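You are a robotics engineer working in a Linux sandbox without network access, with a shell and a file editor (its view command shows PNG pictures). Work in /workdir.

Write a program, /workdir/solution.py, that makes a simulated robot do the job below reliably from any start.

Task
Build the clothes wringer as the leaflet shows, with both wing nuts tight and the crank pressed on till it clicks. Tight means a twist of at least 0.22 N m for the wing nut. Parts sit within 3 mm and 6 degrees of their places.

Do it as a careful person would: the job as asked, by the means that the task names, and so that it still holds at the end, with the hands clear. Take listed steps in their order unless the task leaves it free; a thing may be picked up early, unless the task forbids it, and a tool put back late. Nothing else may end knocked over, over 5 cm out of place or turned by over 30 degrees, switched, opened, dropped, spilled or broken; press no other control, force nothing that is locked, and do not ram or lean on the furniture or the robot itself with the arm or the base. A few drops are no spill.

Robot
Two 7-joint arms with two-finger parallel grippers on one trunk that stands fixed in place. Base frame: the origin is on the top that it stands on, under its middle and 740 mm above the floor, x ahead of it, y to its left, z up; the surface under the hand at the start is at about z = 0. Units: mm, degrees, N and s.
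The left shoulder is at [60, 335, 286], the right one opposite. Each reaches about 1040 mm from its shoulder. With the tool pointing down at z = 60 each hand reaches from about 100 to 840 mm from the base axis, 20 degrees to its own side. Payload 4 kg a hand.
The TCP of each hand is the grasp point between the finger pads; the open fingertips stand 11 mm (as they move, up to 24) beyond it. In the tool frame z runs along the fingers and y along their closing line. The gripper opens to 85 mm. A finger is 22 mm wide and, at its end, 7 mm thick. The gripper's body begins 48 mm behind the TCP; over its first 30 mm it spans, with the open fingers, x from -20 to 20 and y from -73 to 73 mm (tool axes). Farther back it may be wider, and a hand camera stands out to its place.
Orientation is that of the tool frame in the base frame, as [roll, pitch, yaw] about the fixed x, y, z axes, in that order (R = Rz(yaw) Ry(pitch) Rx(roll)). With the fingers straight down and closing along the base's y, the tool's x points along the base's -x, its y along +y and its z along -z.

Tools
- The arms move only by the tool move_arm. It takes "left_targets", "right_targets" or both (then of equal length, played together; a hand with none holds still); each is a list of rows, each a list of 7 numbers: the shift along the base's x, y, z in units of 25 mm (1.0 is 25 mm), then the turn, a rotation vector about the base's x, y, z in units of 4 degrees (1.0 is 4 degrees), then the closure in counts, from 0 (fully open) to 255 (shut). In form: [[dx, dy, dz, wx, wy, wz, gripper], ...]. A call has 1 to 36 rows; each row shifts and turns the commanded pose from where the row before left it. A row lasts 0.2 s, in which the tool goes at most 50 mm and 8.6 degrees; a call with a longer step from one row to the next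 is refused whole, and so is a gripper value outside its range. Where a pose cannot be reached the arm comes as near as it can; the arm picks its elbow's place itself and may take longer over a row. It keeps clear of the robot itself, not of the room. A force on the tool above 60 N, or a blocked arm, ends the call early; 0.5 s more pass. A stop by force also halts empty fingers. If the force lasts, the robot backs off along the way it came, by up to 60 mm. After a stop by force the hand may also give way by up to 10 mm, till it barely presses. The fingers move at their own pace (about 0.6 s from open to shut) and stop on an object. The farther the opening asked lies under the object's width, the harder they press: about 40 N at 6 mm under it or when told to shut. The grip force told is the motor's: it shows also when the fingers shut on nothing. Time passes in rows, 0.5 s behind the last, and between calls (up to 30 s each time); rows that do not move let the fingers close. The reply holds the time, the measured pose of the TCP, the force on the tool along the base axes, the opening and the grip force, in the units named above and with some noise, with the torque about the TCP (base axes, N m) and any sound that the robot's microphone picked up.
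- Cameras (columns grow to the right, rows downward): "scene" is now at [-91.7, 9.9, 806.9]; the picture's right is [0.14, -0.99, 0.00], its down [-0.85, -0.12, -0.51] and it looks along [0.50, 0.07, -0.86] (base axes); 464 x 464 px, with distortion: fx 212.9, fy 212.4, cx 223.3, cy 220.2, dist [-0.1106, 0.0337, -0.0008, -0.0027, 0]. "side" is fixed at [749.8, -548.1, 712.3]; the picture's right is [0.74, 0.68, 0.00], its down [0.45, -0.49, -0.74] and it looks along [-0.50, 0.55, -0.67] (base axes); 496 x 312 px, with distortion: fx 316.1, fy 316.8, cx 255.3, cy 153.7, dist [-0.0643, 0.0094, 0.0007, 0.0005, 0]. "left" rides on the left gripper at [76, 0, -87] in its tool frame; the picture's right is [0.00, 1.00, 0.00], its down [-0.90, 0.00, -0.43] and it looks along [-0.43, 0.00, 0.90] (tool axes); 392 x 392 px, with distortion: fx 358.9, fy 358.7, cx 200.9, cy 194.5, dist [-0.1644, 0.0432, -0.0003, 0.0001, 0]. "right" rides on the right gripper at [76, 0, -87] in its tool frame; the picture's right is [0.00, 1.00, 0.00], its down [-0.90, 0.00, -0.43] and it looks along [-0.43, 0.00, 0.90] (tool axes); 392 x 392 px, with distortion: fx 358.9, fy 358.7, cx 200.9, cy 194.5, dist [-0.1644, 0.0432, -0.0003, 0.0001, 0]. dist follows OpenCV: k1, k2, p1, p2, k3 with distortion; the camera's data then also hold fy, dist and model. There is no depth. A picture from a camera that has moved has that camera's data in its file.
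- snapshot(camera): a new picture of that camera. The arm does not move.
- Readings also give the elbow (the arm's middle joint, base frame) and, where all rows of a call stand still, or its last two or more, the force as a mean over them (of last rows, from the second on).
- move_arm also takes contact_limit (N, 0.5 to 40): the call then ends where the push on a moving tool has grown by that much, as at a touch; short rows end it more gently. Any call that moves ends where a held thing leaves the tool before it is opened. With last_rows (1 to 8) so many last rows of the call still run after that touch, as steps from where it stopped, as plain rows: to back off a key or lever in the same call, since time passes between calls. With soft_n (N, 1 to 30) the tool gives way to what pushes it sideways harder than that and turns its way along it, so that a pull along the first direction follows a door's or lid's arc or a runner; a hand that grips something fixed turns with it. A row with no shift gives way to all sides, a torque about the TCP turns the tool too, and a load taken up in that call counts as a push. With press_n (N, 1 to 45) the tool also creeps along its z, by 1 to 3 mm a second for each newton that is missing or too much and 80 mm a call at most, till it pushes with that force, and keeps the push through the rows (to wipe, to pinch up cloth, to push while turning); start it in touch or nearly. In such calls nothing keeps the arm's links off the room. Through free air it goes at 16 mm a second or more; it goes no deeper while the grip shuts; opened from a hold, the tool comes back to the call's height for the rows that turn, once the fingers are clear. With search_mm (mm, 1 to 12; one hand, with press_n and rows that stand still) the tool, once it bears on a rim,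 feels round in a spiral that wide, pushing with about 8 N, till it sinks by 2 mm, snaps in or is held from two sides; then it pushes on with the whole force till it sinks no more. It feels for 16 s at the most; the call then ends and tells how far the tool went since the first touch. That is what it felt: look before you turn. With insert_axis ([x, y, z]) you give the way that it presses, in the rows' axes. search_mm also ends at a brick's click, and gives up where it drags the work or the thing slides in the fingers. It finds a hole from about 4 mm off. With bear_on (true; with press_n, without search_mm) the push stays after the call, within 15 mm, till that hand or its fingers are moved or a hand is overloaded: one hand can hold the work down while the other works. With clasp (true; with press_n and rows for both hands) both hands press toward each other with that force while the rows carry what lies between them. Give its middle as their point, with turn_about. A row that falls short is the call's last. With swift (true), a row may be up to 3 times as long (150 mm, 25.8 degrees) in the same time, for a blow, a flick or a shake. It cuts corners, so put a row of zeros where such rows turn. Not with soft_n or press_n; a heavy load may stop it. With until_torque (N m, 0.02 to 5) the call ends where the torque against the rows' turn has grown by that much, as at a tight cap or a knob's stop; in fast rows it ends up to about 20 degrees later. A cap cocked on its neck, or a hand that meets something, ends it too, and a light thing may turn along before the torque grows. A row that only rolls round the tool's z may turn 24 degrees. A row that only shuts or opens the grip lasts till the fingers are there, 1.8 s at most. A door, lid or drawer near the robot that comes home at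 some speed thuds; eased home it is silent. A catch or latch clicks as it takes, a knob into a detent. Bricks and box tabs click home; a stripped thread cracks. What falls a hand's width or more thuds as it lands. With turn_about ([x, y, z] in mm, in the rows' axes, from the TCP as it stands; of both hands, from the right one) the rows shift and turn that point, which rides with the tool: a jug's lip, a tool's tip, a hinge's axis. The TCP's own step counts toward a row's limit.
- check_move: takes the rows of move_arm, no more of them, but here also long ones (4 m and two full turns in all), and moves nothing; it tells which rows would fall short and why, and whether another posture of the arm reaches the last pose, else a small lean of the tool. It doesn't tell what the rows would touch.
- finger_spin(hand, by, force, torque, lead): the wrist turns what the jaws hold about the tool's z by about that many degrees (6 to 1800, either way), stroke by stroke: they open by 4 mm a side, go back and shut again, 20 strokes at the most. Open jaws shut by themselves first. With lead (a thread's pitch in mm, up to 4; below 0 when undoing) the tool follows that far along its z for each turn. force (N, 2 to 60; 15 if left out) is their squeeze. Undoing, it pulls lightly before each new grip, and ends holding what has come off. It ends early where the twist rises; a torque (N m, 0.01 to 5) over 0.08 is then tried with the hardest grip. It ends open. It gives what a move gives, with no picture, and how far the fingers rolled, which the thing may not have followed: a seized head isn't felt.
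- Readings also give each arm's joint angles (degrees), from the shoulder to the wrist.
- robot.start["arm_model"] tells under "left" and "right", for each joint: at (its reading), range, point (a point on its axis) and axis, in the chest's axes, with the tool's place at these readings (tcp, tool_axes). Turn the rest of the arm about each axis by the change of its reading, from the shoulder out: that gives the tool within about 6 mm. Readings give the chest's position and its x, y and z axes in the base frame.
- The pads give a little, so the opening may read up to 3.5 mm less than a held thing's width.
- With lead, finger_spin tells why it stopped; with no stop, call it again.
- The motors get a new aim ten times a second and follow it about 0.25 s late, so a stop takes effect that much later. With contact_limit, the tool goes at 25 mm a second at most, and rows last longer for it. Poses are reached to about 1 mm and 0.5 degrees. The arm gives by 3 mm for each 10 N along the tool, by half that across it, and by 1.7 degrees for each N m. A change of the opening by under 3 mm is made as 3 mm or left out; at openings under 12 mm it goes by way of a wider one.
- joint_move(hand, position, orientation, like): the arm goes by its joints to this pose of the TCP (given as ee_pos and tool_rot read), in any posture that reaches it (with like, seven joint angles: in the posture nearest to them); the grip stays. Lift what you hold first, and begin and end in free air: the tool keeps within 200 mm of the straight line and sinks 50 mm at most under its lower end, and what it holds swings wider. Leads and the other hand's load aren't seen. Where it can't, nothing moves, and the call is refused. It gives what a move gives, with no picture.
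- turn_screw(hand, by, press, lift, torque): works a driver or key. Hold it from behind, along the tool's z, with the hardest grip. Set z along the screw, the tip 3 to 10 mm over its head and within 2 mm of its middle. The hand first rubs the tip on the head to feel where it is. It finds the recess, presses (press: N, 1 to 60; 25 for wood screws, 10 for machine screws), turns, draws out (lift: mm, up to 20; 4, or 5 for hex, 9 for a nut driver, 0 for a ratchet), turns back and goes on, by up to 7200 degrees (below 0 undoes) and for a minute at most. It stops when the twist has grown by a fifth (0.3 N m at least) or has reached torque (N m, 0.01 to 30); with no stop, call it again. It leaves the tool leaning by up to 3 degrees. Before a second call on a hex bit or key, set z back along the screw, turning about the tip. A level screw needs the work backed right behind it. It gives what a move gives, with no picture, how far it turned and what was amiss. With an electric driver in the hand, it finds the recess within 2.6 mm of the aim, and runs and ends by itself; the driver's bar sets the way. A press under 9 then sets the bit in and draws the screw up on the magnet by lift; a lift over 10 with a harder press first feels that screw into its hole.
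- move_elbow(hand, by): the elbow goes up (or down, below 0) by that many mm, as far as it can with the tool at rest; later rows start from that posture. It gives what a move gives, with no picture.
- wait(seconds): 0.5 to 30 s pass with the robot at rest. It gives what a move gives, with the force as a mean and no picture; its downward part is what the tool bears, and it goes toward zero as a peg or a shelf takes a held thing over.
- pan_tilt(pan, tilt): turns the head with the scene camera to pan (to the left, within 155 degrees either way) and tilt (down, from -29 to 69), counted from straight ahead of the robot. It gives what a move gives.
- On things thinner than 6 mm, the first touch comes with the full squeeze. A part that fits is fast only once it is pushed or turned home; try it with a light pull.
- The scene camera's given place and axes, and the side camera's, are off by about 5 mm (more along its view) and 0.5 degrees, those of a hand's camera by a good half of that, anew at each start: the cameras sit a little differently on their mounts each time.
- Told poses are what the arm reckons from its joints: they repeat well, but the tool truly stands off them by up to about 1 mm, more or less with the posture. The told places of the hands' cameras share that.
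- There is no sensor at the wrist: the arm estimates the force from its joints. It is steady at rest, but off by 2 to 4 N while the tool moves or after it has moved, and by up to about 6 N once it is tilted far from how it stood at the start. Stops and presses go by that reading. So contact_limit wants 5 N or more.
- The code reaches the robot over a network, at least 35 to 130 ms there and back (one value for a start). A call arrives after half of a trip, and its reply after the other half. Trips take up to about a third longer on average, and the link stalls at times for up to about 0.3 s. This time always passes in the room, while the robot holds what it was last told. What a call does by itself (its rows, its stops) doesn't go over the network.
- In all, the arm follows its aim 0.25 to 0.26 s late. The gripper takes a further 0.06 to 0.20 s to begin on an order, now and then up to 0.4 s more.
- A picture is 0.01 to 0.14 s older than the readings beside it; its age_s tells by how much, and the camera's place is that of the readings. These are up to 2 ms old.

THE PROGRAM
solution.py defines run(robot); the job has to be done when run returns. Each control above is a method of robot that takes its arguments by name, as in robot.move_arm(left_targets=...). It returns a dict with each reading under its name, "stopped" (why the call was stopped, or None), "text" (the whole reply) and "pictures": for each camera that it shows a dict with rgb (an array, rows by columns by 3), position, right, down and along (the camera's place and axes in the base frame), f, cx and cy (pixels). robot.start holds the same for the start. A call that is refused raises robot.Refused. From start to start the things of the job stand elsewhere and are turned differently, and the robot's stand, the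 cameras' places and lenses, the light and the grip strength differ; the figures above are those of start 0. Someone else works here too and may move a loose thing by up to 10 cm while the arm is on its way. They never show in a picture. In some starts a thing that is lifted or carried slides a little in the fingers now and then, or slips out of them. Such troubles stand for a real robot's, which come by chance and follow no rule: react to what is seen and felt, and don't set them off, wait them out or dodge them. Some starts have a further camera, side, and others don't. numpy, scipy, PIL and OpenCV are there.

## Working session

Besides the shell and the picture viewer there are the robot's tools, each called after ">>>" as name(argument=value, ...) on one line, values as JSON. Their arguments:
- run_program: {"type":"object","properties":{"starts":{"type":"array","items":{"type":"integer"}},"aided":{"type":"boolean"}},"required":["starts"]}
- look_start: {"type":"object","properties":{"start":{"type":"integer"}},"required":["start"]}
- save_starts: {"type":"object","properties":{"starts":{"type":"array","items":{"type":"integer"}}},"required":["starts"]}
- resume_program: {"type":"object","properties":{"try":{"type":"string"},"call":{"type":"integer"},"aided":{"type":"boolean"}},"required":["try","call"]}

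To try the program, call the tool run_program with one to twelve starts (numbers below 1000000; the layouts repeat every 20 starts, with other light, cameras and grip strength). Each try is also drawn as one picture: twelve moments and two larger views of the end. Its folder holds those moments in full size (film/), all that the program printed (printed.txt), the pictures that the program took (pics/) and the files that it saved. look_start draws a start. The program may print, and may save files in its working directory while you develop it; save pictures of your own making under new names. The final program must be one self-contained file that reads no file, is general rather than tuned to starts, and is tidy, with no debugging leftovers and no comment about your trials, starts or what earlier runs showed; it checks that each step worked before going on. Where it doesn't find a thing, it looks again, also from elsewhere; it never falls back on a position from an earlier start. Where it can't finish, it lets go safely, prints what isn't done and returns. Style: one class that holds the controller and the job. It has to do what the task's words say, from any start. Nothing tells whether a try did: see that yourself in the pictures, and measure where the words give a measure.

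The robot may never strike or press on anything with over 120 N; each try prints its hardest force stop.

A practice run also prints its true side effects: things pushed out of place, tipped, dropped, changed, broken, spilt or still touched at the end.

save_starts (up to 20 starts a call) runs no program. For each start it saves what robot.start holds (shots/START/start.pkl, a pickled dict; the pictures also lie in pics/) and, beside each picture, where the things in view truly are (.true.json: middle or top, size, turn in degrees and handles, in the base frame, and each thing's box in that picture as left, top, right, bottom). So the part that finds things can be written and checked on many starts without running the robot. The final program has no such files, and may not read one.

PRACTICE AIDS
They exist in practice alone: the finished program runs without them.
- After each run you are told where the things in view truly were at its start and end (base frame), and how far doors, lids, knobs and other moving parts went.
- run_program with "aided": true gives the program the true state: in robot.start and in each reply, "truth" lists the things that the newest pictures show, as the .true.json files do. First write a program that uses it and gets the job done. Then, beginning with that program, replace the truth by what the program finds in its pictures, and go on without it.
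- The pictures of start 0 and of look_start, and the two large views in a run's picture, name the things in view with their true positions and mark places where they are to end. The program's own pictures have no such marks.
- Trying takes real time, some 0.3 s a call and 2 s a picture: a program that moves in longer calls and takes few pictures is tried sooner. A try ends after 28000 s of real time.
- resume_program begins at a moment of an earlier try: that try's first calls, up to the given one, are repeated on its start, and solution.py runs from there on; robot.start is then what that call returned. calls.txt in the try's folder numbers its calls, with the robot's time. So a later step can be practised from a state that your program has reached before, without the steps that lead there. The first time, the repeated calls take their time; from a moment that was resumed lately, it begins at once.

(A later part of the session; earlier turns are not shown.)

```bash
cd /workdir; cat src/4_ctl.py | sed -n 430,850p
```

```text
    # ------------------------------------------------------------ taking and putting

    def see_loose(self, thing, views, **options):
        """Renews the pose of a loose part that the fingers are about to take."""
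        others = self.assembly() + [(t.part, t.pose) for t in self.loose if t is not thing]
        before = thing.pose  #DEV
        fits = relocate(views, thing, others, **options)
        log('near', thing.pose[:3, 3] - before[:3, 3], thing.pose[:3, 3], np.degrees(np.arcsin(thing.pose[2, :3].clip(-1, 1))), round(fits, 2), truly(self, thing.name, thing.pose))  #DEV
        overlay(views[-1], [(thing.part, thing.pose)], f'o{self.robot.n:03d}_near')  #DEV
        if fits < 0.33:
            self.forget(thing)
            raise RuntimeError("it is no longer where it was")

    def approach(self, thing, hold):
        """Brings the open fingers just above the part, which is looked at from two places on the way."""
        def merit(pose):
            sight = apply(inv(pose @ self.mount[self.hand]), thing.middle)
            return (min(self.room(pose, self.reading("opening"), thing), 12) - 12 * (strain(self.hand, pose) > 1)
                    - 8 * (max(abs(sight[:2])) > 0.4 * sight[2]))

        tool = settled(thing) @ hold.tool
        above, axes = backed(tool, 55 + 0.6 * thing.part.radius), level(tool)[:3, :2]
        asides = [(-45, 0), (-30, 0), (-15, 0), (0, 0), (30, 35), (30, -35), (30, 0), (55, 0)]
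        if min(self.room(backed(tool, up), 85, thing) for up in (55, 100, 150)) < 8:
            self.grip(hold.width + 11)
        self.travel(max((shift(*axes @ aside) @ above for aside in asides), key=merit))
        first = self.look()
        self.see_loose(thing, [first])
        self.move(backed(settled(thing) @ hold.tool, 55))
        self.grip(hold.width + 11)
        self.move(backed(settled(thing) @ hold.tool, 30))
        sight = (first.camera - thing.pose)[:3, 3]
        self.see_loose(thing, [first, self.look()], moves=[sight * z / sight[2] for z in (0, -4, 4)], sink=3)

    def take(self, plan):
        """Grips the part as planned, and notes how it sits in the hand before it is lifted."""
        self.use(plan.hand)
        thing, hold, part = plan.thing, plan.hold, plan.thing.part
        self.shunned.append(thing.pose @ hold.tool)
        self.approach(thing, hold)
        goal = settled(thing) @ hold.tool
        self.move(goal, 2.5, contact_limit=8)
        require(norm((self.tool() - goal)[:3, 3]) < 4, "the fingers met something")
        self.grip(hold.width - hold.squeeze)
        narrower = hold.width - self.reading("opening")
        require(self.gripping() and -4 < narrower < max(hold.squeeze - 4, 4), "the fingers missed it")
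        self.forget(thing)
        view, tilt = self.look(), tilt_slack(thing)
        others = self.assembly() + [(t.part, t.pose) for t in self.loose]
        pads = shift(*apply(goal, tip_reach(hold.width) * Z))
        poses = [refine([view], part, pads @ turn(Z, angle) @ inv(pads) @ thing.pose, [2, 2, 0.05, tilt, tilt, 3],
                        others, (10, 8, 6, 4, 3, 2, 2)) for angle in (range(-60, 61, 8) if narrower > 4 else [0])]
        pose = max(poses, key=lambda pose: agreement(view, part, pose, others))
        held = inv(view.tool) @ pose
        self.load = SimpleNamespace(name=thing.name, part=part, held=held, seen=in_hand(view, part, held))
        log('held', six_of(held @ hold.tool), 'seen', six_of(self.load.seen @ hold.tool), round(agreement(view, part, pose, others), 2), round(agreement(view, part, view.tool @ self.load.seen), 2), truly(self, thing.name, pose))  #DEV
        overlay(view, [(part, pose)], f'o{self.robot.n:03d}_held')  #DEV
        self.rise(self.aim[2, 3] + 24, 6)
        self.rise(self.aim[2, 3] + 30, 15)

    def watch_load(self):
        """A picture, after which the held part's pose takes in any sliding."""
        load, view, others = self.load, self.look(), self.assembly()
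        seen = in_hand(view, load.part, load.seen, others)
        slid = norm(apply(seen, load.part.corners) - apply(load.seen, load.part.corners)).mean()
        before, after = (agreement(view, load.part, view.tool @ held, others) for held in (load.seen, seen))
        if slid > 1.2 and after > before + 0.13:
            load.held, load.seen = seen @ inv(load.seen) @ load.held, seen
        log('watch', 'SLID' * (load.seen is seen), round(slid, 2), round(before, 2), round(after, 2), truly(self, None, view.tool @ load.held))  #DEV
        view.blockers.append((load.part, view.tool @ load.seen))
        return view

    def let_go(self, wider=11):
        """Opens the fingers a little, draws back any finger that is under the part, rises and opens them fully."""
        underneath, self.load = self.load and abs(self.aim[2, 1]) > 0.55, None
        self.grip(self.reading("opening") + wider)
        if underneath:
            self.move(shift(z=3) @ self.aim, 1.5)
            self.move(shift(*-20 * self.aim[:2, 2], 1) @ self.aim, 2)
        self.move(shift(z=25) @ self.aim if underneath else backed(self.aim, 25), 5)
        self.rise(260)
        self.grip(85)

    def hand_over(self):
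        """Passes the held part to the other hand in the air; if that gets no grip on it, the first hand keeps it."""
        load, self.load = self.load, None
        plan, self.load = self.plan_passing(load), load
        if not plan:
            return
        self.travel(plan.thing.pose @ inv(load.held))
        self.watch_load()
        pose, hold, self.load = self.tool() @ load.held, plan.hold, None
        self.switch()
        with suppress(RuntimeError, self.robot.Refused):
            self.grip(hold.width + 14)
            self.travel(pose @ hold.tool @ shift(z=-100))
            if self.move(pose @ hold.tool, 4, contact_limit=8):
                self.grip(hold.width - hold.squeeze)
        log('PASS', self.gripping(), self.reading("opening"), six_of(inv(pose @ hold.tool) @ self.tool()), self.reading("contact_force"))  #DEV
        if self.gripping() and abs(self.reading("opening") - hold.width) < 4:
            load.held = load.seen = inv(self.tool()) @ pose
            self.switch()
        self.grip(self.reading("opening") + 14)
        self.move(self.aim @ shift(z=-70), 5)
        self.grip(85)
        self.use(OTHER[self.hand])
        self.load = load

    def put_aside(self):
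        """Lowers the held part onto an open place, as near upright as the hold allows, and lets go."""
        load, frame = self.load, self.frames[self.hand]

        def tool(place, lift=0):
            return shift(z=lift) @ frame @ place @ inv(load.held)

        def crowding(option):
            return 3 * np.exp(-self.room(tool(option[1], 8), self.reading("opening") + 11) / 2)

        places = self.open_places(load.name)
        require(places, "there is no room to put it down")
        _, (_, place) = cheapest(places, lambda option: option[0] + effort(self.hand, tool(option[1])), crowding)
        log('aside', six_of(frame @ place), lean_of(tool(place)))  #DEV
        self.travel(tool(place, 30))
        self.watch_load()
        self.move(tool(place, 8), 4, contact_limit=8)
        self.move(tool(place, -4), 1, contact_limit=6)
        self.let_go()
        self.laid.append(shift(*-place[:3, 3]) @ place)
        return self.note(make_thing(load.name, frame @ place))

    def aim_at(self, step, views):
        """The frame's pose, as the pictures show it around the step's seat."""
        others = self.assembly()[1:]
        frame = refine(views, FRAME, self.frames[self.hand], [0.8, 0.8, 0.5, 0.03, 0.03, 0.15], others, FINE)
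        log('frame', six_of(inv(self.frames[self.hand]) @ frame), [round(agreement(v, FRAME, frame, others), 2) for v in views])  #DEV
        require(agreement(views[0], FRAME, frame, others) > 0.3, "the frame has moved")
        if step.guide:
            shape, place = step.guide
            poses = [refine(views, shape, frame @ shift(x, y) @ place, [0.8, 0.8, 0.3, 0.01, 0.01, 0.01], (), FINE)
                     for x, y in product((0, -2.5, 2.5), repeat=2)]
            frame = max(poses, key=lambda pose: agreement(views[-1], shape, pose)) @ inv(place)
            log('guide', six_of(inv(self.frames[self.hand]) @ frame))  #DEV
        overlay(views[-1], [views[-1].blockers[-1], (step.guide[0], frame @ step.guide[1]) if step.guide else (FRAME, frame)], f'o{self.robot.n:03d}_aim', others * (not step.guide))  #DEV
        return frame

    def insert(self, step, plan):
        """Brings the held part to its seat; where it meets an edge, draws back and tries a little to one side."""
        frame = self.frames[self.hand]
        across = np.array([1.6 * Z, Y] if step.axis is X else [X, Y])

        def goal(distance, poke=(0, 0)):
            return frame @ shift(*(distance * step.axis + poke @ across)) @ plan.place @ inv(self.load.held)

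        def still_to_go():
            return (inv(frame) @ self.tool() @ self.load.held - plan.place)[:3, 3] @ step.axis

        distance = step.catch + 10
        start = goal(distance)
        lookout = min((shift(*side * frame[:2, 1], max(z - start[2, 3], 0)) @ start
                       for z in (TRAVEL, 250, 210) for side in (70, -70)),
                      key=lambda pose: strain(self.hand, pose) + 3 * (self.room(pose, 85) < 20) - pose[2, 3] / 80)
        self.travel(lookout)
        first = self.watch_load()
        frame = self.aim_at(step, [first])
        self.move(shift(z=(lookout - start)[2, 3]) @ goal(distance))
        if not self.move(goal(distance), 5, contact_limit=9):
            require(step.axis is Z, "something is in the way")
            distance = still_to_go() + 10
            self.move(goal(distance), 2)
        deepest, pokes, self.clicked = np.inf, [np.zeros(2)], False
        while pokes:
            poke = pokes.pop(0)
            frame = self.aim_at(step, [first, self.watch_load()])
            self.move(goal(distance - 4, poke), 2)
            self.move(goal(plan.lift or -3, poke), 1.3, contact_limit=9)
            left = still_to_go()
            log('POKE', step.name, poke, round(left - plan.lift, 2))  #DEV
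            if left < plan.lift + min(step.catch / 2, 5.5) or self.clicked and step.part is CRANK:
                return
            if left < deepest - 4:
                deepest, pokes = left, list(poke + POKES)
            distance = max(deepest + 10, left + 6)
            self.move(goal(distance, poke), 2)
        self.move(goal(max(distance, step.catch + 7)), 3)
        raise RuntimeError("it does not go in")

    def see_at_seat(self, step, views):
        """The part's pose if the pictures show it at or near its seat, and how far from the seat that is."""
        frame, others = self.frames[self.hand], self.assembly()
        if len(views) > 1:
            frame = refine(views, FRAME, frame, [0.8, 0.8, 0.5, 0.03, 0.03, 0.15], others[1:], FINE)
            self.note_frame(frame)
        seats = np.array([frame @ step.seat @ way for way in step.ways])
        pose = best_pose(views, step.part, seats, step.play, others)
        shown, off = evidence(views, step.part, pose, others)[:2], norm((pose - seats)[:, :3, 3]).min()
        log('SEATED', step.name, len(views), all(shown > step.proof), round(off, 1), six_of(inv(frame @ step.seat) @ pose), shown, truly(self, step.name, pose))  #DEV
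        overlays(views, step.name, pose, 'seated', (frame @ step.seat)[:3, 3])  #DEV
        return (pose if all(shown > step.proof) else None), off

    def see_seated(self, step, trouble):
        """The pose of a fitted part, from where the hand is."""
        pose, off = self.see_at_seat(step, [self.look()])
        require(pose is not None and off < 5, trouble)
        return pose

    def seated(self, step):
        """Whether the part is seen in its seat; one that is only near it counts as loose."""
        pose, off = self.see_at_seat(step, self.observe(step.part, self.frames[self.hand] @ step.seat))
        if pose is None:
            return False
        thing = self.note(make_thing(step.name, pose, odd=True))
        if off < (2.4 if step.play is LENGTHWISE else 4):
            self.forget(thing)
            return True
        return False

    # ------------------------------------------------------------ the wing nuts and the crank

    def twist(self):
        """The torque against turning clockwise, as the resting arm reads it."""
        self.follow([self.aim] * 2)
        return self.reading("torque")[2]

    def roll(self, angle, pace, **options):
        """Turns the tool clockwise about the vertical."""
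        angles = np.linspace(0, angle, 1 + int(np.ceil(abs(angle) / pace)))[1:]
        return self.follow([about(self.aim, np.array([0, 0, 0, 0, 0, -a])) for a in angles], **options)

    def spare_roll(self):
        """How far the wrist can comfortably go on turning clockwise."""
        return 90 + wrap(yaw_of(self.aim) - easy_yaw(self.hand, self.aim))

    def wind(self, push):
        """Turns the nut between the pads till the wrist ends, or its wings push the pads apart with that force."""
        for _ in range(8):
            if self.spare_roll() < 5:
                break
            free = self.roll(self.spare_roll(), 10, until_torque=0.35)
            for count in range(16):
                if self.reading("grip_force") > push and not self.state["stopped"]:
                    return True
                if self.reading("grip_force") < 3 and (free or count > 2):
                    break
                self.roll(3, 1.5)
        return False

    def tighten(self, step):
        """Screws the nut down by half turns, with the fingers as a fork round its body, till it is well tight."""
        stud = apply(self.frames[self.hand], step.seat[:3, 3])
        easy = easy_yaw(self.hand, tool_at(stud, 0))
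        self.travel(tool_at(stud + 70 * Z, easy))
        nut = self.see_seated(step, "it is not on its stud")
        goal = tool_at([*nut[:2, 3], NUT_SEAT + 5 + tip_reach(NUT_FORK)],
                       easy + 10 + wrap(heading(nut[:3, 0]) - easy - 10, 180))
        self.grip(52)
        self.move(shift(z=35) @ goal)
        self.move(goal, 2.5, contact_limit=9)
        require(norm((self.tool() - goal)[:3, 3]) < 3, "the fingers met something")
        push = 14
        for _ in range(20):
            self.grip(NUT_FORK)
            require(self.reading("opening") < NUT_FORK + 5, "the fingers are on its wings")
            if self.wind(push):
                loaded = self.twist()
                self.grip(52)
                log('TWIST', push, loaded, self.twist())  #DEV
                if loaded - self.twist() > 0.33:
                    return self.let_go()
                push = min(push + 3, 22)
            else:
                self.grip(52)
            self.roll(-190 if self.spare_roll() < 30 else -10, 12)
        raise RuntimeError("it does not get tight")

    def press_crank(self, step):
        """Pushes the held crank along the roller, ever harder, till it clicks; takes it off again if it does not."""
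        frame, start = self.frames[self.hand], self.aim
        out, ahead = frame[:3, 0], 0

        def frame_slid():
            return -(inv(frame @ step.seat) @ self.tool() @ self.load.held)[0, 3] - ROLLER_PLAY

        while not self.clicked and ahead < 40 and self.reading("contact_force") @ out < 50 and frame_slid() < 6:
            ahead += 3
            if not self.follow([shift(*(back - ahead) * out) @ start for back in (2, 1, 0, 0, 0)]):
                break
            self.aim = shift(*-ahead * out) @ start
        self.note_frame(frame @ shift(-max(frame_slid(), 0)))
        self.move(shift(*3 * out) @ self.tool() if self.clicked else shift(*30 * out) @ start, 2)
        require(self.clicked, "it does not click")
        self.load = None
        self.grip(self.reading("opening") + 6)
        self.move(self.aim @ shift(z=-15), 3)
        self.let_go(0)

    def hang_crank(self, step):
        """Leads the crank by its handle till it hangs down and the roller is back in the middle.
        For the last few degrees the hand stands at the middle, and the fingers bring the handle there as they shut.
        It may roll back, so each pass aims a little farther beyond."""
        def holding(seat, out=0, rolled=0):
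            handle = apply(seat @ shift(out) @ turn(X, rolled), HANDLE)
            return shift(*handle - seat[:3, 3]) @ seat @ HANDLE_HOLD.tool

        self.use(min(SIDE, key=lambda hand: effort(hand, holding(self.frames[hand] @ step.seat))
                     + 0.2 * (hand != self.hand)))
        for beyond in range(5):
            crank, off = self.see_at_seat(step, self.observe(CRANK, self.frames[self.hand] @ step.seat))
            require(crank is not None and off < 15, "it is not on the roller")
            seat = self.frames[self.hand] @ step.seat
            out, aside, _, rolled = six_of(inv(seat) @ crank)[:4]
            if abs(rolled) < min(4 + self.attempt, 6) and abs(out) < 1.8:
                return
            far, last = abs(rolled) > 18, -np.clip(rolled / 2, -beyond, beyond)
            angles = np.linspace(rolled if far else last, last, 2 + int(abs(rolled) / 10))
            way = [holding(seat @ shift(0, aside), -out / 4 if i else out, angle) for i, angle in enumerate(angles)]
            log('HANG', out, rolled, angles[-1])  #DEV
            self.grip(HANDLE_HOLD.width + 11 + 1.7 * abs(rolled - angles[0]))
            self.travel(backed(way[0], 25))
            require(self.move(way[0], 2.5, contact_limit=9), "the fingers met something")
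            self.grip(HANDLE_HOLD.width - (2 if far else HANDLE_HOLD.squeeze))
            self.drag(way[1:] + 2 * way[-1:])
            self.let_go()
        raise RuntimeError("it does not turn down")

    # ------------------------------------------------------------ the job

    def prepare(self):
        if not self.attempt:
            self.use("left")
            self.look_round()
        self.choose_crank_end()

    def fetch(self, step):
        """Takes the step's part in a hold that it can be fitted with, laying it out afresh where it lies awkwardly."""
        things = [thing for thing in self.loose if thing.name == step.name]
        require(things, "it is not to be seen")
        plan = self.plan_step(step, things) if len(things) > 1 else None
        thing = plan.thing if plan else things[0]
        for _ in range(4):
            thing = self.inspect(thing)
            plan = self.plan_step(step, [thing])
            if plan:
                self.take(plan)
                return plan
            plan = self.plan_laying_out(thing) or self.doubt(thing, "no hand can get at it")
            self.take(plan)
            if step.part.radius > 60 and plan.place[2, 2] < 0.4:
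                self.hand_over()
            thing = self.put_aside()
        raise RuntimeError("it does not lie so that it can be fitted")

    def fit_part(self, step):
        if self.attempt and self.seated(step):
            return
        self.insert(step, self.fetch(step))
        if step.part is CRANK:
            return self.press_crank(step)
        self.let_go()
        require(self.seated(step), "it does not sit in its place")

    def recover(self):
        """Puts down what the hand holds, and brings the hand up clear."""
        if self.load and self.gripping():
            self.put_aside()
        else:
            self.let_go()

    def persist(self, name, action, *arguments):
        """Does something; where that fails, looks round and has another go, with the same hand to begin."""
        for self.attempt in range(12):
            try:
                if self.attempt:
                    hand = self.hand
                    self.recover()
                    self.look_round()
                    self.use(hand)
                return action(*arguments)
            except (RuntimeError, ValueError, cv2.error, self.robot.Refused) as trouble:
                print(f"{name}: {trouble}")
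                log('TROUBLE', name, trouble, '' if isinstance(trouble, RuntimeError) else __import__('traceback').format_exc())  #DEV
        raise RuntimeError(name)

    def do_step(self, step):
        self.persist(step.name, self.fit_part, step)
        if step.part is NUT:
            keep(self, 'nut on')  #DEV
            self.persist(step.name, self.tighten, step)
        if step.part is CRANK:
            self.persist(step.name, self.hang_crank, step)
        self.built.append((step.part, step.seat))
        self.loose = [thing for thing in self.loose if any(thing.part is later.part for later in self.todo[1:])]
        self.shunned, self.blanks, self.laid = [], [], []

    def build(self):
        try:
            if not self.frames:  #DEV0
                self.persist("looking round", self.prepare)
            while self.todo:
                keep(self, self.todo[0].name)  #DEV
                self.do_step(self.todo[0])
                self.todo.pop(0)
            print("The wringer is built.")
        except RuntimeError:
            print("Not done:", ", ".join(step.name for step in self.todo))
            for way_out in (self.recover, self.let_go):
                with suppress(RuntimeError, self.robot.Refused):
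                    way_out()
        with suppress(RuntimeError, self.robot.Refused):
            self.park()


def run(robot):
    return dev_run(robot)  #DEV
    Wringer(robot).build()
```

```bash
cd /workdir; cat src/3_vis.py
```

```text
# ---------------------------------------------------------------- pictures and fitting shapes to them

MERIT = np.array([1.0, 0.6, 0.0])  # the weights of edges and of colour


def camera_of(picture):
    camera = np.eye(4)
    camera[:3] = np.c_[picture["right"], picture["down"], picture["along"], picture["position"]]
    return camera


def make_view(picture, tool, mount, opening, table):
    """A hand camera's picture, with the poses of the tool and the camera; table is the table's tint."""
    rgb = picture["rgb"].astype(np.float32)
    tone = cv2.GaussianBlur(rgb / 255, (0, 0), 0.7)
    view = SimpleNamespace(
        rgb=rgb, tool=tool, camera=tool @ mount, blockers=[(finger_shape(round(opening)), tool)],
        tint=tint(255 * tone) - table, likenesses={}, fingers=np.zeros(rgb.shape[:2], np.float32),
        slopes=[cv2.Scharr(tone, cv2.CV_32F, *order, scale=1 / 32) for order in ((1, 0), (0, 1))],
        level=cv2.GaussianBlur(norm(tone), (0, 0), 3) + 0.25 * np.median(norm(tone)),
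        focal=np.array([picture["f"], picture.get("fy", picture["f"])]),
        centre=np.array([picture["cx"], picture["cy"]]), dist=np.array(picture.get("dist", np.zeros(5)), float))
    for solid in finger_solids(opening):
        pixels = project(view, apply(tool, solid[:, None] * 0.5 + solid * 0.5).reshape(-1, 3))
        cv2.fillConvexPoly(view.fingers, cv2.convexHull(pixels.astype(np.int32)), 1.0)
    return view


def project(view, points, camera=None):
    """Pixels of base-frame points; points outside the field of view land far outside the picture."""
    local = apply(inv(view.camera if camera is None else camera), points)
    flat = local[..., :2] / np.maximum(local[..., 2:], 1.0)
    x, y = flat[..., 0], flat[..., 1]
    k1, k2, p1, p2, k3 = view.dist
    r2 = np.minimum(x * x + y * y, 1.2)
    bent = flat * (1 + r2 * (k1 + r2 * (k2 + r2 * k3)))[..., None]
    bent += np.stack([2 * p1 * x * y + p2 * (r2 + 2 * x * x), p1 * (r2 + 2 * y * y) + 2 * p2 * x * y], -1)
    return np.clip(bent * view.focal + view.centre, -3000, 3000)


def at_height(view, pixels, z):
    """Where the rays of these pixels meet the level z."""
    matrix = np.array([[view.focal[0], 0, view.centre[0]], [0, view.focal[1], view.centre[1]], [0, 0, 1]])
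    flat = cv2.undistortPoints(np.array(pixels, float).reshape(-1, 1, 2), matrix, view.dist)[:, 0]
    rays = np.c_[flat, np.ones(len(flat))] @ view.camera[:3, :3].T
    return view.camera[:3, 3] + rays * (z - view.camera[2, 3]) / np.minimum(rays[:, 2:], -0.05)


def in_picture(view, pixels, margin=3):
    return np.all((pixels > margin) & (pixels < np.array(view.rgb.shape[1::-1]) - 1 - margin), axis=-1)


def sample(image, pixels):
    pixels = pixels.astype(np.float32)
    return cv2.remap(image, pixels[..., 0], pixels[..., 1], cv2.INTER_LINEAR, borderMode=cv2.BORDER_REPLICATE)


def hidden(shape, pose, points, eye):
    """Which of the base-frame points the shape hides from the eye."""
    back = inv(pose)
    points, eye = apply(back, points), apply(back, eye)
    result = np.zeros(len(points), bool)
    for planes in shape.planes:
        near = points @ planes[:, :3].T + planes[:, 3] + 0.15
        rise = planes[:, :3] @ eye + planes[:, 3] + 0.15 - near
        cross = -near / np.where(np.abs(rise) < 1e-9, 1e-9, rise)
        result |= np.where(rise < 0, cross, 0).max(1).clip(0) < np.where(rise >= 0, cross, 1).min(1).clip(None, 1)
    return result


def in_sight(view, points, others):
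    """Which of the points are in the picture and hidden neither by the fingers nor by the other things."""
    seen = in_picture(view, project(view, points))
    for shape, pose in [*view.blockers, *others]:
        seen[seen] = ~hidden(shape, pose, points[seen], view.camera[:3, 3])
    return seen


def seen_edges(view, shape, pose, others=()):
    """Edge points of the shape that the view shows: own-frame points, their pixels and normals in the picture."""
    sight = apply(inv(pose), view.camera[:3, 3]) - shape.point
    front_a, front_b = (sight * shape.face_a).sum(1) > 0, (sight * shape.face_b).sum(1) > 0
    index = np.flatnonzero((front_a != front_b) | (front_a & shape.sharp))
    index = index[in_sight(view, apply(pose, shape.point[index]), [(shape, pose), *others])]
    points = shape.point[index]
    pixels = project(view, apply(pose, points))
    along = project(view, apply(pose, points + shape.tangent[index])) - pixels
    keep = norm(along) > 0.25 * view.focal[0] / norm(sight[index])
    return points[keep], pixels[keep], (along[:, ::-1] * [1, -1] / norm(along)[:, None].clip(1e-6))[keep]


def edge_strength(view, pixels, normals):
    """Colour change across the given normals, less the change along the edge."""
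    right, down = (sample(slope, pixels) for slope in view.slopes)
    nx, ny = normals[..., :1], normals[..., 1:]
    return (norm(right * nx + down * ny) - 0.7 * norm(down * nx - right * ny)).clip(0)


def nearest_edges(view, pixels, normals, reach):
    """Distance along each normal to the picture's best edge within reach, and a weight for it."""
    steps = np.arange(-reach - 1, reach + 1.01, 0.5)
    strength = edge_strength(view, pixels[:, None] + steps[:, None] * normals[:, None], normals[:, None])
    strength /= sample(view.level, pixels[:, None])
    before, middle, after = strength[:, :-2], strength[:, 1:-1], strength[:, 2:]
    merit = np.where((middle >= before) & (middle > after), middle / (middle + 0.02), 0)
    best = (merit * np.exp(-0.5 * (steps[1:-1] / (0.8 * reach)) ** 2)).argmax(1)
    before, middle, after, merit = (a[np.arange(len(best)), best] for a in (before, middle, after, merit))
    fraction = 0.5 * (before - after) / np.minimum(before - 2 * middle + after, -1e-6)
    return steps[1:-1][best] + 0.5 * fraction.clip(-1, 1), merit ** 2


def fit(scene, slack, start=None, reaches=(8, 6, 4, 3, 2, 2)):
    """Finds the numbers for which scene(numbers), a list of (view, camera pose, shape, pose, other things),
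    lies on the pictures' edges. slack is how far each number may be from zero."""
    slack = np.array(slack, float)
    numbers = np.zeros(len(slack)) if start is None else np.array(start, float)
    for reach in reaches:
        marks = []
        for view, camera, shape, pose, others in scene(numbers):
            view.camera = camera
            points, pixels, normals = seen_edges(view, shape, pose, others)
            offset, weight = nearest_edges(view, pixels, normals, reach) if len(points) else (np.zeros(0),) * 2
            marks.append((points, pixels + offset[:, None] * normals, normals, weight))

        def misses(values):
            return np.concatenate([((project(view, apply(pose, points), camera) - found) * normals).sum(1)
                                   for (view, camera, _, pose, _), (points, found, normals, _)
                                   in zip(scene(values), marks)])

        weight = np.concatenate([mark[3] for mark in marks])
        miss = misses(numbers)
        slope = np.stack([(misses(numbers + 0.01 * unit) - miss) / 0.01 for unit in np.eye(len(slack))], 1)
        step = np.zeros(len(slack))
        for _ in range(5):
            trust = 0.25 * weight / (1 + ((miss + slope @ step) / (0.3 * reach)) ** 2)
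            step = -np.linalg.solve(slope.T @ (slope * trust[:, None]) + np.diag(slack ** -2.0),
                                    slope.T @ (miss * trust) + numbers / slack ** 2)
        numbers = numbers + step
    return numbers


def edge_hits(view, shape, pose, others):
    """For each of the shape's visible edge points, whether it lies on an edge of the picture."""
    _, pixels, normals = seen_edges(view, shape, pose, others)
    offset, weight = nearest_edges(view, pixels, normals, 2) if len(pixels) else (np.zeros(0),) * 2
    return (np.abs(offset) < 1.2) & (weight > 0.15)


def agreement(view, shape, pose, others=()):
    """Share of the shape's visible edges that the picture shows."""
    hits = edge_hits(view, shape, pose, others)
    return hits.sum() / max(len(hits), 16)


def tint(rgb):
    """Logarithms of red over green, of blue over green and of green."""
    red, green, blue = np.moveaxis(np.log(rgb + 4), -1, 0)
    return np.stack([red - green, blue - green, green], -1)


def nearness(tints, anchors):
    return np.max([np.exp(-0.5 * (((tints - anchor) / (0.06, 0.08, 0.35)) ** 2).sum(-1)) for anchor in anchors], axis=0)


def commonest_tint(rgb):
    tints = tint(cv2.GaussianBlur(rgb.astype(np.float32), (0, 0), 1.5)).reshape(-1, 3)
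    commonest = np.median(tints, axis=0)
    for _ in range(10):
        commonest = np.average(tints, axis=0, weights=nearness(tints, [commonest]))
    return commonest


def likeness(view, colours):
    """For each pixel, how surely it has one of these tints, which are counted from the table's."""
    if id(colours) not in view.likenesses:
        wanted = nearness(view.tint, colours)
        share = wanted / (wanted + nearness(view.tint, WOOD) + 0.03)
        view.likenesses[id(colours)] = (share * (view.fingers < 0.5)).astype(np.float32)
    return view.likenesses[id(colours)]


def evidence(views, part, pose, others):
    """The shares of the part's visible edges and of its colour that the pictures show at this pose, and the number
    of these edge points."""
    core = apply(pose, part.core)
    hits = np.concatenate([edge_hits(view, part, pose, others) for view in views])
    tints = np.concatenate([
        sample(likeness(view, part.colours), project(view, core[None]))[0, in_sight(view, core, others)]
        for view in views])
    return np.array([hits.sum() / max(len(hits), 30), tints.sum() / max(len(tints), 20), max(len(hits), 30)])


def outline_match(view, like, rest, points):
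    """How well the likeness fills the outline and stays out of its surroundings; points are rows of rest.points."""
    pixels = project(view, points)
    seen = in_picture(view, pixels) & (sample(view.fingers, pixels) < 0.5)
    value = sample(like, pixels) * seen
    on, off = rest.on, ~rest.on
    return (value[:, on].sum(1) / np.maximum(seen[:, on].sum(1), 0.8 * on.sum())
            - 0.7 * value[:, off].sum(1) / np.maximum(seen[:, off].sum(1), 1))


def refine(views, shape, pose, slack, others=(), reaches=(8, 6, 4, 3, 2, 2)):
    """The pose near the given one that fits the pictures best."""
    return about(pose, fit(lambda n: [(v, v.camera, shape, about(pose, n), others) for v in views], slack,
                           reaches=reaches))


def best_pose(views, part, starts, slack, others, twins=()):
    """The pose near any of the starts that the pictures bear out best. Given several pictures, the best poses are
    also shaken out of any false fit, and tried with the twins, turns that leave the outline much the same."""
    def polished(start):
        pose = start @ nudge(fit(lambda n: [(v, v.camera, part, start @ nudge(n), others) for v in views], slack))
        edges, colour, count = evidence(views, part, pose, others)
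        return ((edges - 0.5) * count / usual + MERIT[1] * colour
                + 0.06 * (pose[2, :3] @ part.rests[0].pose[2, :3] > 0.9)), pose

    usual = evidence(views, part, starts[0], others)[2]
    rng, ranking = np.random.default_rng(0), [polished(start) for start in starts]
    for _ in range(3 if len(views) > 1 else 0):
        ranking = sorted(ranking, key=lambda entry: -entry[0])[:4]
        ranking += [polished(pose @ change) for _, pose in ranking
                    for change in [*twins, *map(nudge, rng.normal(0, slack, (4, 6)))]]
    return max(ranking, key=lambda entry: entry[0])[1]


def make_thing(name, pose, odd=False):
    """A loose part; odd means that it leans on something or can roll."""
    part = PARTS[name]
    return SimpleNamespace(name=name, part=part, pose=pose, odd=odd, middle=apply(pose, part.core.mean(0)),
                           rest=max(part.rests, key=lambda rest: rest.pose[2, :3] @ pose[2, :3]))


def tilt_slack(thing):
    return 120 / thing.part.radius if thing.odd or thing.part is CRANK else 0.2


def settled(thing):
    """The thing's pose without any tilt that the way it rests does not allow."""
    if thing.odd:
        return thing.pose
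    yaw = heading((thing.pose @ inv(thing.rest.pose))[:3, 0])
    return shift(*thing.pose[:3, 3]) @ turn(Z, yaw) @ shift(*-thing.rest.pose[:3, 3]) @ thing.rest.pose


def relocate(views, thing, others, moves=((0, 0, 0),), sink=1.0):
    """Renews a loose thing's pose, trying it at each of the moves; gives how well the last picture agrees.
    A small thing's height shows poorly, so it is drawn toward the nearest floor."""
    tilt = tilt_slack(thing)
    poses = [refine(views, thing.part, shift(*move) @ settled(thing), [3, 3, sink, tilt, tilt, 4], others)
             for move in moves]
    thing.pose = max(poses, key=lambda pose: sum(agreement(view, thing.part, pose, others) for view in views))
    if len(views) > 1 and thing.part.radius < 30:
        errors = LEVELS - apply(thing.pose, thing.part.corners)[:, 2].min()
        weights, sight = np.exp(-errors ** 2 / 2), (views[-1].camera - thing.pose)[:3, 3]
        thing.pose = shift(*sight / sight[2] * 0.8 * (errors @ weights) / (weights.sum() + 0.02)) @ thing.pose
    return agreement(views[-1], thing.part, thing.pose, others)


def guesses(view, like, rest, pixel, floor):
    """The poses near a pixel at which the outline matches best: for each fitting turn one, or a row of three."""
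    centre = at_height(view, [pixel], floor + rest.middle[2])[0]
    steps = np.linspace(-1, 1, 5 if rest.radius < 60 else 9) * (2 + 0.15 * rest.radius)
    shifts = np.array([centre + (a, b, 0) for a in steps for b in steps])
    yaws = np.linspace(0, 360, int(24 + 0.4 * rest.radius) // 2 * 2, endpoint=False)
    turned = [turn(Z, yaw) @ shift(*-rest.middle) for yaw in yaws]
    points = np.array([apply(t, rest.points) for t in turned])[:, None] + shifts[:, None]
    match = outline_match(view, like, rest, points.reshape(-1, OUTLINE_POINTS, 3)).reshape(len(yaws), -1)
    best = match.max(1)
    peaks = np.flatnonzero((best >= np.roll(best, 1)) & (best > np.roll(best, -1)))
    return [(best[i], shift(*shifts[match[i].argmax()]) @ turned[i] @ rest.pose @ shift(along), rest)
            for i in peaks[np.argsort(-best[peaks])][:5] for along in ((0,) if rest.radius < 60 else (0, -8, 8))]


def search(view, name, others, floor, near=None):
    """Sightings of a part that lies loose at about this height, anywhere or near a point; the others are known."""
    part = PARTS[name]
    like = likeness(view, part.colours).copy()
    for pixels in (project(view, apply(pose, shape.point)) for shape, pose in others if shape is LEAFLET):
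        if in_picture(view, pixels).any():
            cv2.fillConvexPoly(like, cv2.convexHull(pixels[norm(pixels) < 3000].astype(np.int32)), 0.0)
    size = 0.55 * part.radius * view.focal[0] / max(view.camera[2, 3] - floor, 100)
    mass = cv2.GaussianBlur(cv2.resize(like, None, fx=0.5, fy=0.5, interpolation=cv2.INTER_AREA), (0, 0), size / 2)
    rows, columns = np.nonzero((mass == cv2.dilate(mass, np.ones((9, 9)))) & (mass > 0.05))
    pixels = 2 * np.c_[columns, rows][np.argsort(-mass[rows, columns])] + 0.5
    if len(pixels):
        points = at_height(view, pixels, floor + 17)
        close = near is None or norm((points - near)[:, :2]) < 35 + 0.4 * part.radius
        pixels = pixels[in_sight(view, points, others) & close]
    sightings = []
    for pixel in pixels[:10]:
        options = [guess for rest in part.rests for guess in guesses(view, like, rest, pixel, floor)]
        for match, pose, rest in options:
            if match > max(0.2, *(0.6 * option[0] for option in options)):
                thing = make_thing(name, refine([view], part, pose, [4, 4, 1, 0.3, 0.3, 8], reaches=(6, 4, 3, 2, 2)))
                points = apply(thing.pose @ inv(rest.pose), rest.points)
                match = (agreement(view, part, thing.pose, others)
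                         + 0.6 * outline_match(view, like, rest, points[None])[0])
                shown = in_sight(view, points[rest.on], others).mean()
                thing.score = match * min(shown + 0.15, 1) + 0.1 * (len(part.rests) > 1 and rest is part.rests[0])
                sightings.append(thing)
    return sorted(sightings, key=lambda sighting: -sighting.score)


def triangulated(views, eye, thing):
    """A sighting moved along the line from the eye, and a long one pitched, till its outline fits all the views."""
    sight = (eye - thing.middle) / norm(eye - thing.middle)
    pitches = (0, 6, -6, 14, -14, 24, -24, 36, -36) if thing.part.radius > 60 else (0,)
    poses = [shift(*thing.middle + distance * sight) @ turn(level(thing.pose)[:3, 1], pitch)
             @ shift(*-thing.middle) @ thing.pose for pitch in pitches for distance in range(-24, 25, 3)]
    points = np.array([apply(pose @ inv(thing.rest.pose), thing.rest.points) for pose in poses])
    return poses[np.argmax(sum(outline_match(view, likeness(view, thing.part.colours), thing.rest, points)
                               for view in views))]


def righted(name, pose):
    """Of the poses at which the part looks the same, the most upright."""
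    twins = range(0, 360, 1) if "roller" in name else (0, 180) if "block" in name else (0,)
    return max((pose @ turn(X, roll) for roll in twins), key=lambda twin: twin[2, 2])


def locate(views, name, others, floors, near):
    """The loose part near a point, however it lies, from pictures taken from several sides; None if it is not there."""
    part, starts = PARTS[name], []
    for view, floor in product(views, floors):
        for thing in search(view, name, others, floor, near)[:8]:
            starts += [thing.pose, triangulated(views, view.camera[:3, 3], thing)]
    starts = sorted(starts, key=lambda pose: -evidence(views, part, pose, others) @ MERIT)[:30]
    if not starts:
        return None
    tilt = 3 + 200 / part.radius
    flip = shift(z=np.ptp(part.corners[:, 2]) + 2 * part.corners[:, 2].min()) @ turn(X, 180)
    pose = best_pose(views, part, starts, [2 + part.radius / 40, 2, 2, tilt, tilt / 1.5, tilt / 1.5], others, [flip])
    thing = make_thing(name, righted(name, pose))
    thing.shown = evidence(views, part, pose, others)  #DEV
    askew = norm(apply(settled(thing), part.corners) - apply(thing.pose, part.corners)).max()
    thing.odd = askew > 1.8 or part is NUT and thing.rest is not part.rests[0]
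    shown = evidence(views, part, pose, others)
    return thing if shown @ MERIT > 0.8 and shown[2] > 0.25 * evidence(views, part, pose, ())[2] else None


def track_frame(views, frame, built):
    """The pose of the frame, which stood at this one and may have been pushed; built lists its (part, place)s."""
    def fitted(pose):
        return [(part, pose @ place) for part, place in built]

    def match(view, pose):
        points = apply(frame, FRAME.core)
        bare = ~np.any([hidden(*other, points, view.camera[:3, 3]) for other in fitted(frame)]
                       + [points[:, 2] < 0], axis=0)
        pixels = project(view, apply(pose, FRAME.core[bare]) + shifts[:, None])
        seen = in_picture(view, pixels) & (sample(view.fingers, pixels) < 0.5)
        return ((sample(likeness(view, FRAME.colours), pixels) - 0.4) * seen).sum(1)

    shifts, starts = np.array(list(product(range(-114, 115, 6), range(-114, 115, 6), [0]))), []
    for turned in (frame @ turn(Z, yaw) for yaw in range(-32, 33, 4)):
        matches = sum(match(view, turned) for view in views)
        starts.append((matches.max(), shift(*shifts[matches.argmax()]) @ turned))
    starts = [frame] + [start for _, start in sorted(starts, key=lambda entry: -entry[0])[:3]]
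    poses = [refine(views, FRAME, start, [4, 4, 0.01, 0.01, 0.01, 3], fitted(start)) for start in starts]
    shown = [evidence(views, FRAME, pose, fitted(pose))[0] for pose in poses]
    return poses[np.argmax(shown)] if max(shown) > 0.45 else None


def find_leaflet(views):
    """The leaflet's stand as a list of one obstacle: a wide pale face whose foot is turned to the robot."""
    grid = np.stack(np.meshgrid(np.arange(100, 700, 4 / 3), np.arange(-700, 700, 4.0), 0, indexing="ij"), -1)[:, :, 0]
    pale = np.full(grid.shape[:2], np.nan, np.float32)
    for view in views:
        pixels = project(view, grid)
        seen = in_picture(view, pixels) & (sample(view.fingers, pixels) < 0.5)
        pale[seen] = np.fmax(pale, sample(likeness(view, PAPER), pixels))[seen]
    band = cv2.blur(np.nan_to_num(pale, nan=0.4), (105, 15))
    rise = band[15:] - 0.7 * band[:-15]
    row, column = np.unravel_index(rise.argmax(), rise.shape)
    return [(LEAFLET, shift(*grid[row + 7, column]))] if rise.max() > 0.5 else []


def in_hand(view, part, held, others=()):
    """The part's pose in the tool's frame, near the given one: it can sink and tip between the pads."""
    axes = shift(z=15) @ turn(Y, np.degrees(np.arctan2(-view.tool[2, 0], -view.tool[2, 2])))

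    def moved(six):
        return axes @ nudge(six) @ inv(axes) @ held
    return moved(fit(lambda six: [(view, view.camera, part, view.tool @ moved(six), others)],
                     [0.8, 0.3, 3, 0.3, 2, 0.4], reaches=(12, 10, 8, 6, 4, 3, 2, 2)))
```

```bash
cd /workdir; cat dev/rep.py; echo ------; cat dev/rep2.py; echo -----; cat dev/mont.py; echo ----; cat dev/t_hangrep.py; cat mk.sh fin.sh; cat dev/ed.py
```

```text
# helpers to rebuild views from a final-build run: R=Run('036_start315', frame (x,y,yaw))
exec(open('/workdir/dev/lib.py').read())
from PIL import Image
FINE=(5,4,3,2,2)
def pic(f):
    d=json.load(open(f[:-3]+'json')); d['rgb']=np.array(Image.open(f).convert('RGB')); return d
class Run:
    def __init__(s,name,F):
        s.D=f'runs/{name}/pics/'; s.F=F
        s.fs=sorted([f for f in glob.glob(s.D+'*.png') if not f.split('/')[-1].startswith('000')],key=lambda f:int(f.split('/')[-1].split('_')[0]))
        s.table={h:commonest_tint(pic([f for f in s.fs if h in f][0])['rgb']) for h in SIDE}; s.M={h:NOMINAL for h in SIDE}; s.F0={}
        for h in SIDE:
            cal=[s.view(f) for f in s.fs[5:11] if h in f]; pads=make_shape(pad_solids(85.2)); bare=[SimpleNamespace(**{**vars(v),'blockers':[]}) for v in cal]
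            un=lambda n:(NOMINAL@nudge(n[3:]),about(F,[*n[:2],0,0,0,n[2]]))
            sc=lambda n:[(v,v.tool@un(n)[0],FRAME,un(n)[1],()) for v in cal]+[(v,v.tool@un(n)[0],pads,v.tool,()) for v in bare]
            s.M[h],s.F0[h]=un(fit(sc,[6,6,3,2,2.5,3.5,.2,.2,.2],reaches=(20,16,12,8,6,4,3,2,2)))
    def view(s,f,opening=85):
        if isinstance(f,int): f=[g for g in s.fs if int(g.split('/')[-1].split('_')[0])==f][0]
        h=f.split('_')[-1][:-4]; p=pic(f); return make_view(p,camera_of(p)@inv(NOMINAL),s.M[h],opening,s.table[h])
------
exec(open('/workdir/dev/rep.py').read())
_lines=[]; _ded=False
for line in open('/workdir/src/4_ctl.py'):
    if line.rstrip().endswith('#DEV0'): _ded=True; continue
    if line.rstrip().endswith('#DEV'): continue
    if _ded: line=line[4:]; _ded=False
    _lines.append(line)
exec(''.join(_lines))
def offline(R,done=0):
    w=Wringer.__new__(Wringer); w.hand='right'; w.mount=dict(R.M); w.frames=dict(R.F0); w.berths={}; w.fixtures=list(ROBOT)
    w.todo=STEPS[done:]; w.built=[(s.part,s.seat) for s in STEPS[:done]]; w.loose,w.shunned,w.blanks,w.laid=[],[],[],[]; w.load=None; w.attempt=0
    return w
def replay(w,R,ids):
    hs={h:[] for h in SIDE}
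    for i in ids:
        f=[g for g in R.fs if int(g.split('/')[-1].split('_')[0])==i][0]; hs[f.split('_')[-1][:-4]].append(R.view(i))
    w.survey=lambda *a:hs; w.look_round()
    print(ids[0],[(t.name,t.pose[:3,3].round().tolist(),round(heading(t.pose[:3,0])),round(float(t.pose[2,2])),round(float(getattr(t,'score',0)),2)) for t in w.loose],flush=True)
-----
import sys,pickle,numpy as np,cv2,json
from PIL import Image
def load(f):
    if f.endswith('.pkl'): return pickle.load(open(f,'rb'))[0]['rgb']
    return np.array(Image.open(f).convert('RGB'))
def mont(fs,cols,scale=1,rot=False,out='/tmp/m.png',label=True):
    ims=[]
    for f in fs:
        im=load(f) if isinstance(f,str) else f
        if rot: im=im[::-1,::-1]
        im=cv2.resize(im,None,fx=scale,fy=scale,interpolation=cv2.INTER_CUBIC if scale>=1 else cv2.INTER_AREA)
        if label and isinstance(f,str): cv2.putText(im,f.split('/')[-1][:-4],(3,14),0,0.5,(255,255,0),1)
        ims.append(im)
    h=max(i.shape[0] for i in ims); w=max(i.shape[1] for i in ims)
    rows=(len(ims)+cols-1)//cols
    W=np.zeros((rows*h,cols*w,3),np.uint8)
    for k,im in enumerate(ims): W[(k//cols)*h:(k//cols)*h+im.shape[0],(k%cols)*w:(k%cols)*w+im.shape[1]]=im
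    Image.fromarray(W).save(out)
if __name__=='__main__':
    a=sys.argv
    mont(a[5:],int(a[2]),float(a[3]),a[4]=='r',a[1])
----
import sys; name,fx,fy,fyaw,n=sys.argv[1],*map(float,sys.argv[2:6])
exec(open('/workdir/dev/rep2.py').read())
R=Run(name, shift(fx,fy,0)@turn(Z,fyaw))
w=offline(R,len(STEPS)-1); st=STEPS[-1]
ids=[(int(f.split('/')[-1].split('_')[0]),f.split('_')[-1][:-4]) for f in R.fs][-int(n):]
groups=[[ids[0]]]
for a,b in zip(ids,ids[1:]):
    if b[0]-a[0]>9 or a[1]!=b[1]: groups.append([])
    groups[-1].append(b)
for g in groups:
    if len(g)!=3: print([i for i,_ in g]); continue
    w.hand=g[0][1]; c,off=w.see_at_seat(st,[R.view(i) for i,_ in g])
    print(g[0], None if c is None else six_of(inv(w.frames[w.hand]@st.seat)@c).round(1), round(off,1),flush=True)
#!/bin/bash
# dev build: mk.sh [resume state file]
cd /workdir/src; (cat 1_geo.py; if [ -n "$1" ]; then echo "RESUME='$1'"; else echo "RESUME=None"; fi; cat 0_dev.py 2_parts.py 3_vis.py 4_ctl.py) > ../solution.py; cd ..; python3 -c "import solution"
#!/bin/bash
# final build: no dev parts
cd /workdir; python3 - <<'P'
out=[]; dedent=False
for f in ('1_geo.py','2_parts.py','3_vis.py','4_ctl.py'):
    for line in open('src/'+f):
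        if line.rstrip().endswith('#DEV0'): dedent=True; continue
        if line.rstrip().endswith('#DEV'): continue
        if dedent: line=line[4:]; dedent=False
        out.append(line)
open('solution.py','w').write(''.join(out))
P
python3 -c "import solution"; grep -n "log(\|DEV\|overlay\|keep(self" solution.py; wc -l solution.py
P='/workdir/src/2_parts.py'; V='/workdir/src/3_vis.py'; C='/workdir/src/4_ctl.py'; G='/workdir/src/1_geo.py'
def sub(f,a,b):
    s=open(f).read(); assert s.count(a)==1,(a,s.count(a)); open(f,'w').write(s.replace(a,b))
def between(f,a,b,new):
    s=open(f).read(); assert s.count(a)==1,(a,s.count(a)); i=s.index(a); j=s.index(b,i+1); open(f,'w').write(s[:i]+new+s[j:])
```

```bash
cd /workdir; ls runs/046_start510/pics/*.png | sed 's/.*\///; s/.png//' | sort -n | tr '\n' ' '; echo; head -c 1500 runs/046_start510/calls.txt
```

```text
000_left 000_right 000_scene 000_side 010_left 015_left 024_right 029_right 034_right 038_right 043_right 048_right 058_left 063_left 068_left 071_left 073_left 075_left 086_right 090_right 094_right 102_right 107_right 111_right 116_right 121_right 125_right 130_right 134_right 139_right 143_right 148_right 152_right 156_right 161_right 165_right 170_right 174_right 185_right 198_right 202_right 207_right 215_left 219_left 228_right 230_right 232_right 241_left 243_left 245_left 251_left 255_left 258_left 267_left 271_left 275_left 280_left 288_left 290_left 292_left 301_right 306_right 312_right 318_right 322_right 325_right 334_right 338_right 342_right 346_right 350_right 354_right 360_right 371_right 373_right 379_right 388_right 392_right 396_right 404_left 408_left 417_right 422_right 427_right 433_right 438_right 443_right 449_right 453_right 456_right 464_right 467_right 473_right 477_right 481_right 485_right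 489_right 493_right 505_right 510_right 515_right 524_right 529_right 533_right 541_left 545_left 554_right 559_right 564_right 566_right 568_right 573_right 583_right 587_right 591_right 599_left 603_left 612_right 614_right 616_right 624_left 626_left 628_left 637_left 641_left 650_right 654_right 658_right 666_left 668_left 674_left 679_left 681_left 683_left 689_left 693_left 701_right 705_right 709_right 718_left 723_left 728_left 736_right 738_right 743_right 753_right 757_right 761_right 769_left 773_left 781_right 784_right 789_right 797_left 802_left 804_left 813_left 817_left 825_right 830_right 834_right 842_left 847_left 852_left 855_left 857_left 859_left 868_left 872_left 880_right 884_right 888_right 897_left 899_left 904_left 909_left 911_left 913_left 922_left 926_left 934_right 938_right 942_right 951_left 956_left 961_left 969_right 971_right 973_right 981_left 989_left 993_left 1002_right 1006_right 1010_right 1018_left 1023_left 1028_left 1036_right 1038_right 1044_right 1049_right 1053_right 1056_right 1063_right 1078_left 1080_left 1082_left 1091_right 1095_right 1098_right 1106_right 1109_right 1114_right 1122_right 1124_right 1129_right 1138_right 1142_right 1146_right 1155_left 1159_left 1167_right 1169_right 1174_right 1180_left 1182_left 1184_left 1189_left 1193_left 1196_left 1206_left 1210_left 1218_left 1223_left 1228_left 1233_left 1235_left 1237_left 1245_right 1249_right 1252_right 1260_right 1263_right 1268_right 1273_right 1281_right 1283_right 1285_right 1290_right 1295_right 1300_right 1305_right 1309_right 1312_right 1320_right 1323_right 1327_right 1331_right 1341_right 1343_right 1348_right 1357_right 1361_right 1365_right 1373_left 1377_left 1385_right 1387_right 1389_right 1391_right 1396_right 1401_right 1406_right 1410_right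 1413_right 1421_right 1425_right 1429_right 1433_right 1442_right 1444_right 1446_right 1451_right 1453_right 1455_right 1460_right 1464_right 1467_right 1475_right 1478_right 1486_right 1490_right 1494_right 1499_right 1501_right 1504_right 1510_right 1514_right 1517_right 1525_right 1528_right 1536_right 1540_right 1545_right 1552_right 1556_right 1560_right 1568_left 1572_left 1579_left 1583_left 1591_right 1596_right 1600_right 1609_left 1613_left 1617_left 1619_left 1621_left 1626_left 1634_right 1638_right 1641_right 1649_right 1652_right 1656_right 1660_right 1664_right 1668_right 1676_right 1678_right 1680_right 1682_right 1765_right 1768_right 1773_right 1778_right 1782_right 1785_right 1792_right 1802_right 1804_right 1806_right 1814_left 1818_left 1821_left 1828_left 1831_left 1839_left 1841_left 1843_left 1848_left 1927_right 1929_right 1934_right 1940_right 1944_right 1947_right 1955_right 1959_right 1963_right 1981_right 1983_right 1985_right 2008_right 2013_right 2015_right 2021_right 2025_right 2029_right 2037_left 2041_left 2049_right 2052_right 2054_right 2073_right 2078_right 2080_right 2089_right 2093_right 2097_right 2105_left 2109_left 2117_right 2119_right 2121_right 2127_right 2131_right 2135_right 2143_left 2147_left 2155_right 2157_right 2159_right 2179_right 2185_right 2187_right 2196_right 2200_right 2204_right 2212_left 2216_left 2224_right 2226_right 2228_right 2237_right 2241_right 2245_right 2253_left 2257_left 2265_right 2267_right 2269_right 2278_right 2282_right 2286_right 2294_left 2298_left 2306_right 2309_right 2311_right 2330_right 2335_right 2340_right 
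1 1.6 s move_arm
2 9.1 s move_arm
3 10.0 s move_elbow
4 10.9 s move_arm
5 14.7 s move_arm
6 15.6 s move_elbow
7 16.5 s move_arm
8 16.6 s snapshot
9 18.6 s move_arm
10 19.5 s move_elbow
11 20.4 s move_arm
12 20.5 s snapshot
13 21.7 s move_arm
14 24.2 s move_arm
15 25.1 s move_elbow
16 26.0 s move_arm
17 27.6 s move_arm
18 28.4 s move_elbow
19 29.4 s move_arm
20 29.5 s snapshot
21 31.5 s move_arm
22 32.4 s move_elbow
23 33.3 s move_arm
24 33.4 s snapshot
25 35.4 s move_arm
26 36.2 s move_elbow
27 37.2 s move_arm
28 37.2 s snapshot
29 39.7 s move_arm
30 40.5 s move_elbow
31 41.5 s move_arm
32 41.6 s snapshot
33 44.7 s move_arm
34 45.6 s move_elbow
35 46.5 s move_arm
36 46.6 s snapshot
37 49.8 s move_arm
38 50.6 s move_elbow
39 51.6 s move_arm
40 51.6 s snapshot
41 53.3 s move_arm
42 58.7 s move_arm
43 61.0 s move_elbow
44 61.9 s move_arm
45 66.1 s move_arm
46 67.4 s move_elbow
47 68.4 s move_arm
48 68.4 s snapshot
49 71.6 s move_arm
50 72.5 s move_elbow
51 73.4 s move_arm
52 73.5 s snapshot
53 76.7 s move_arm
54 77.5 s move_elbow
55 78.5 s move_arm
56 78.5 s snapshot
57 109.3 s move_arm
58 109.4 s snapshot
59 111.0 s move_arm
60 111.1 s snapshot
61 113.5 s move_arm
62 113.5 s snapshot
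63 131.4 s move_arm
64 136.6 s move_arm
65 137.5 s move_elbow
66 138.4 s move_arm
67 143.6 s move_arm
68 145.2 s move_elbow
69 147.4 s move_arm
70 147.5 s snapshot
71 148.9 s move_arm
72 150.3 s move_arm
73 151.2 s move_arm
74 151.3 s snapshot
75 154.9 s move_arm
76 156.5 s move_arm
77 156.6 s snap
```

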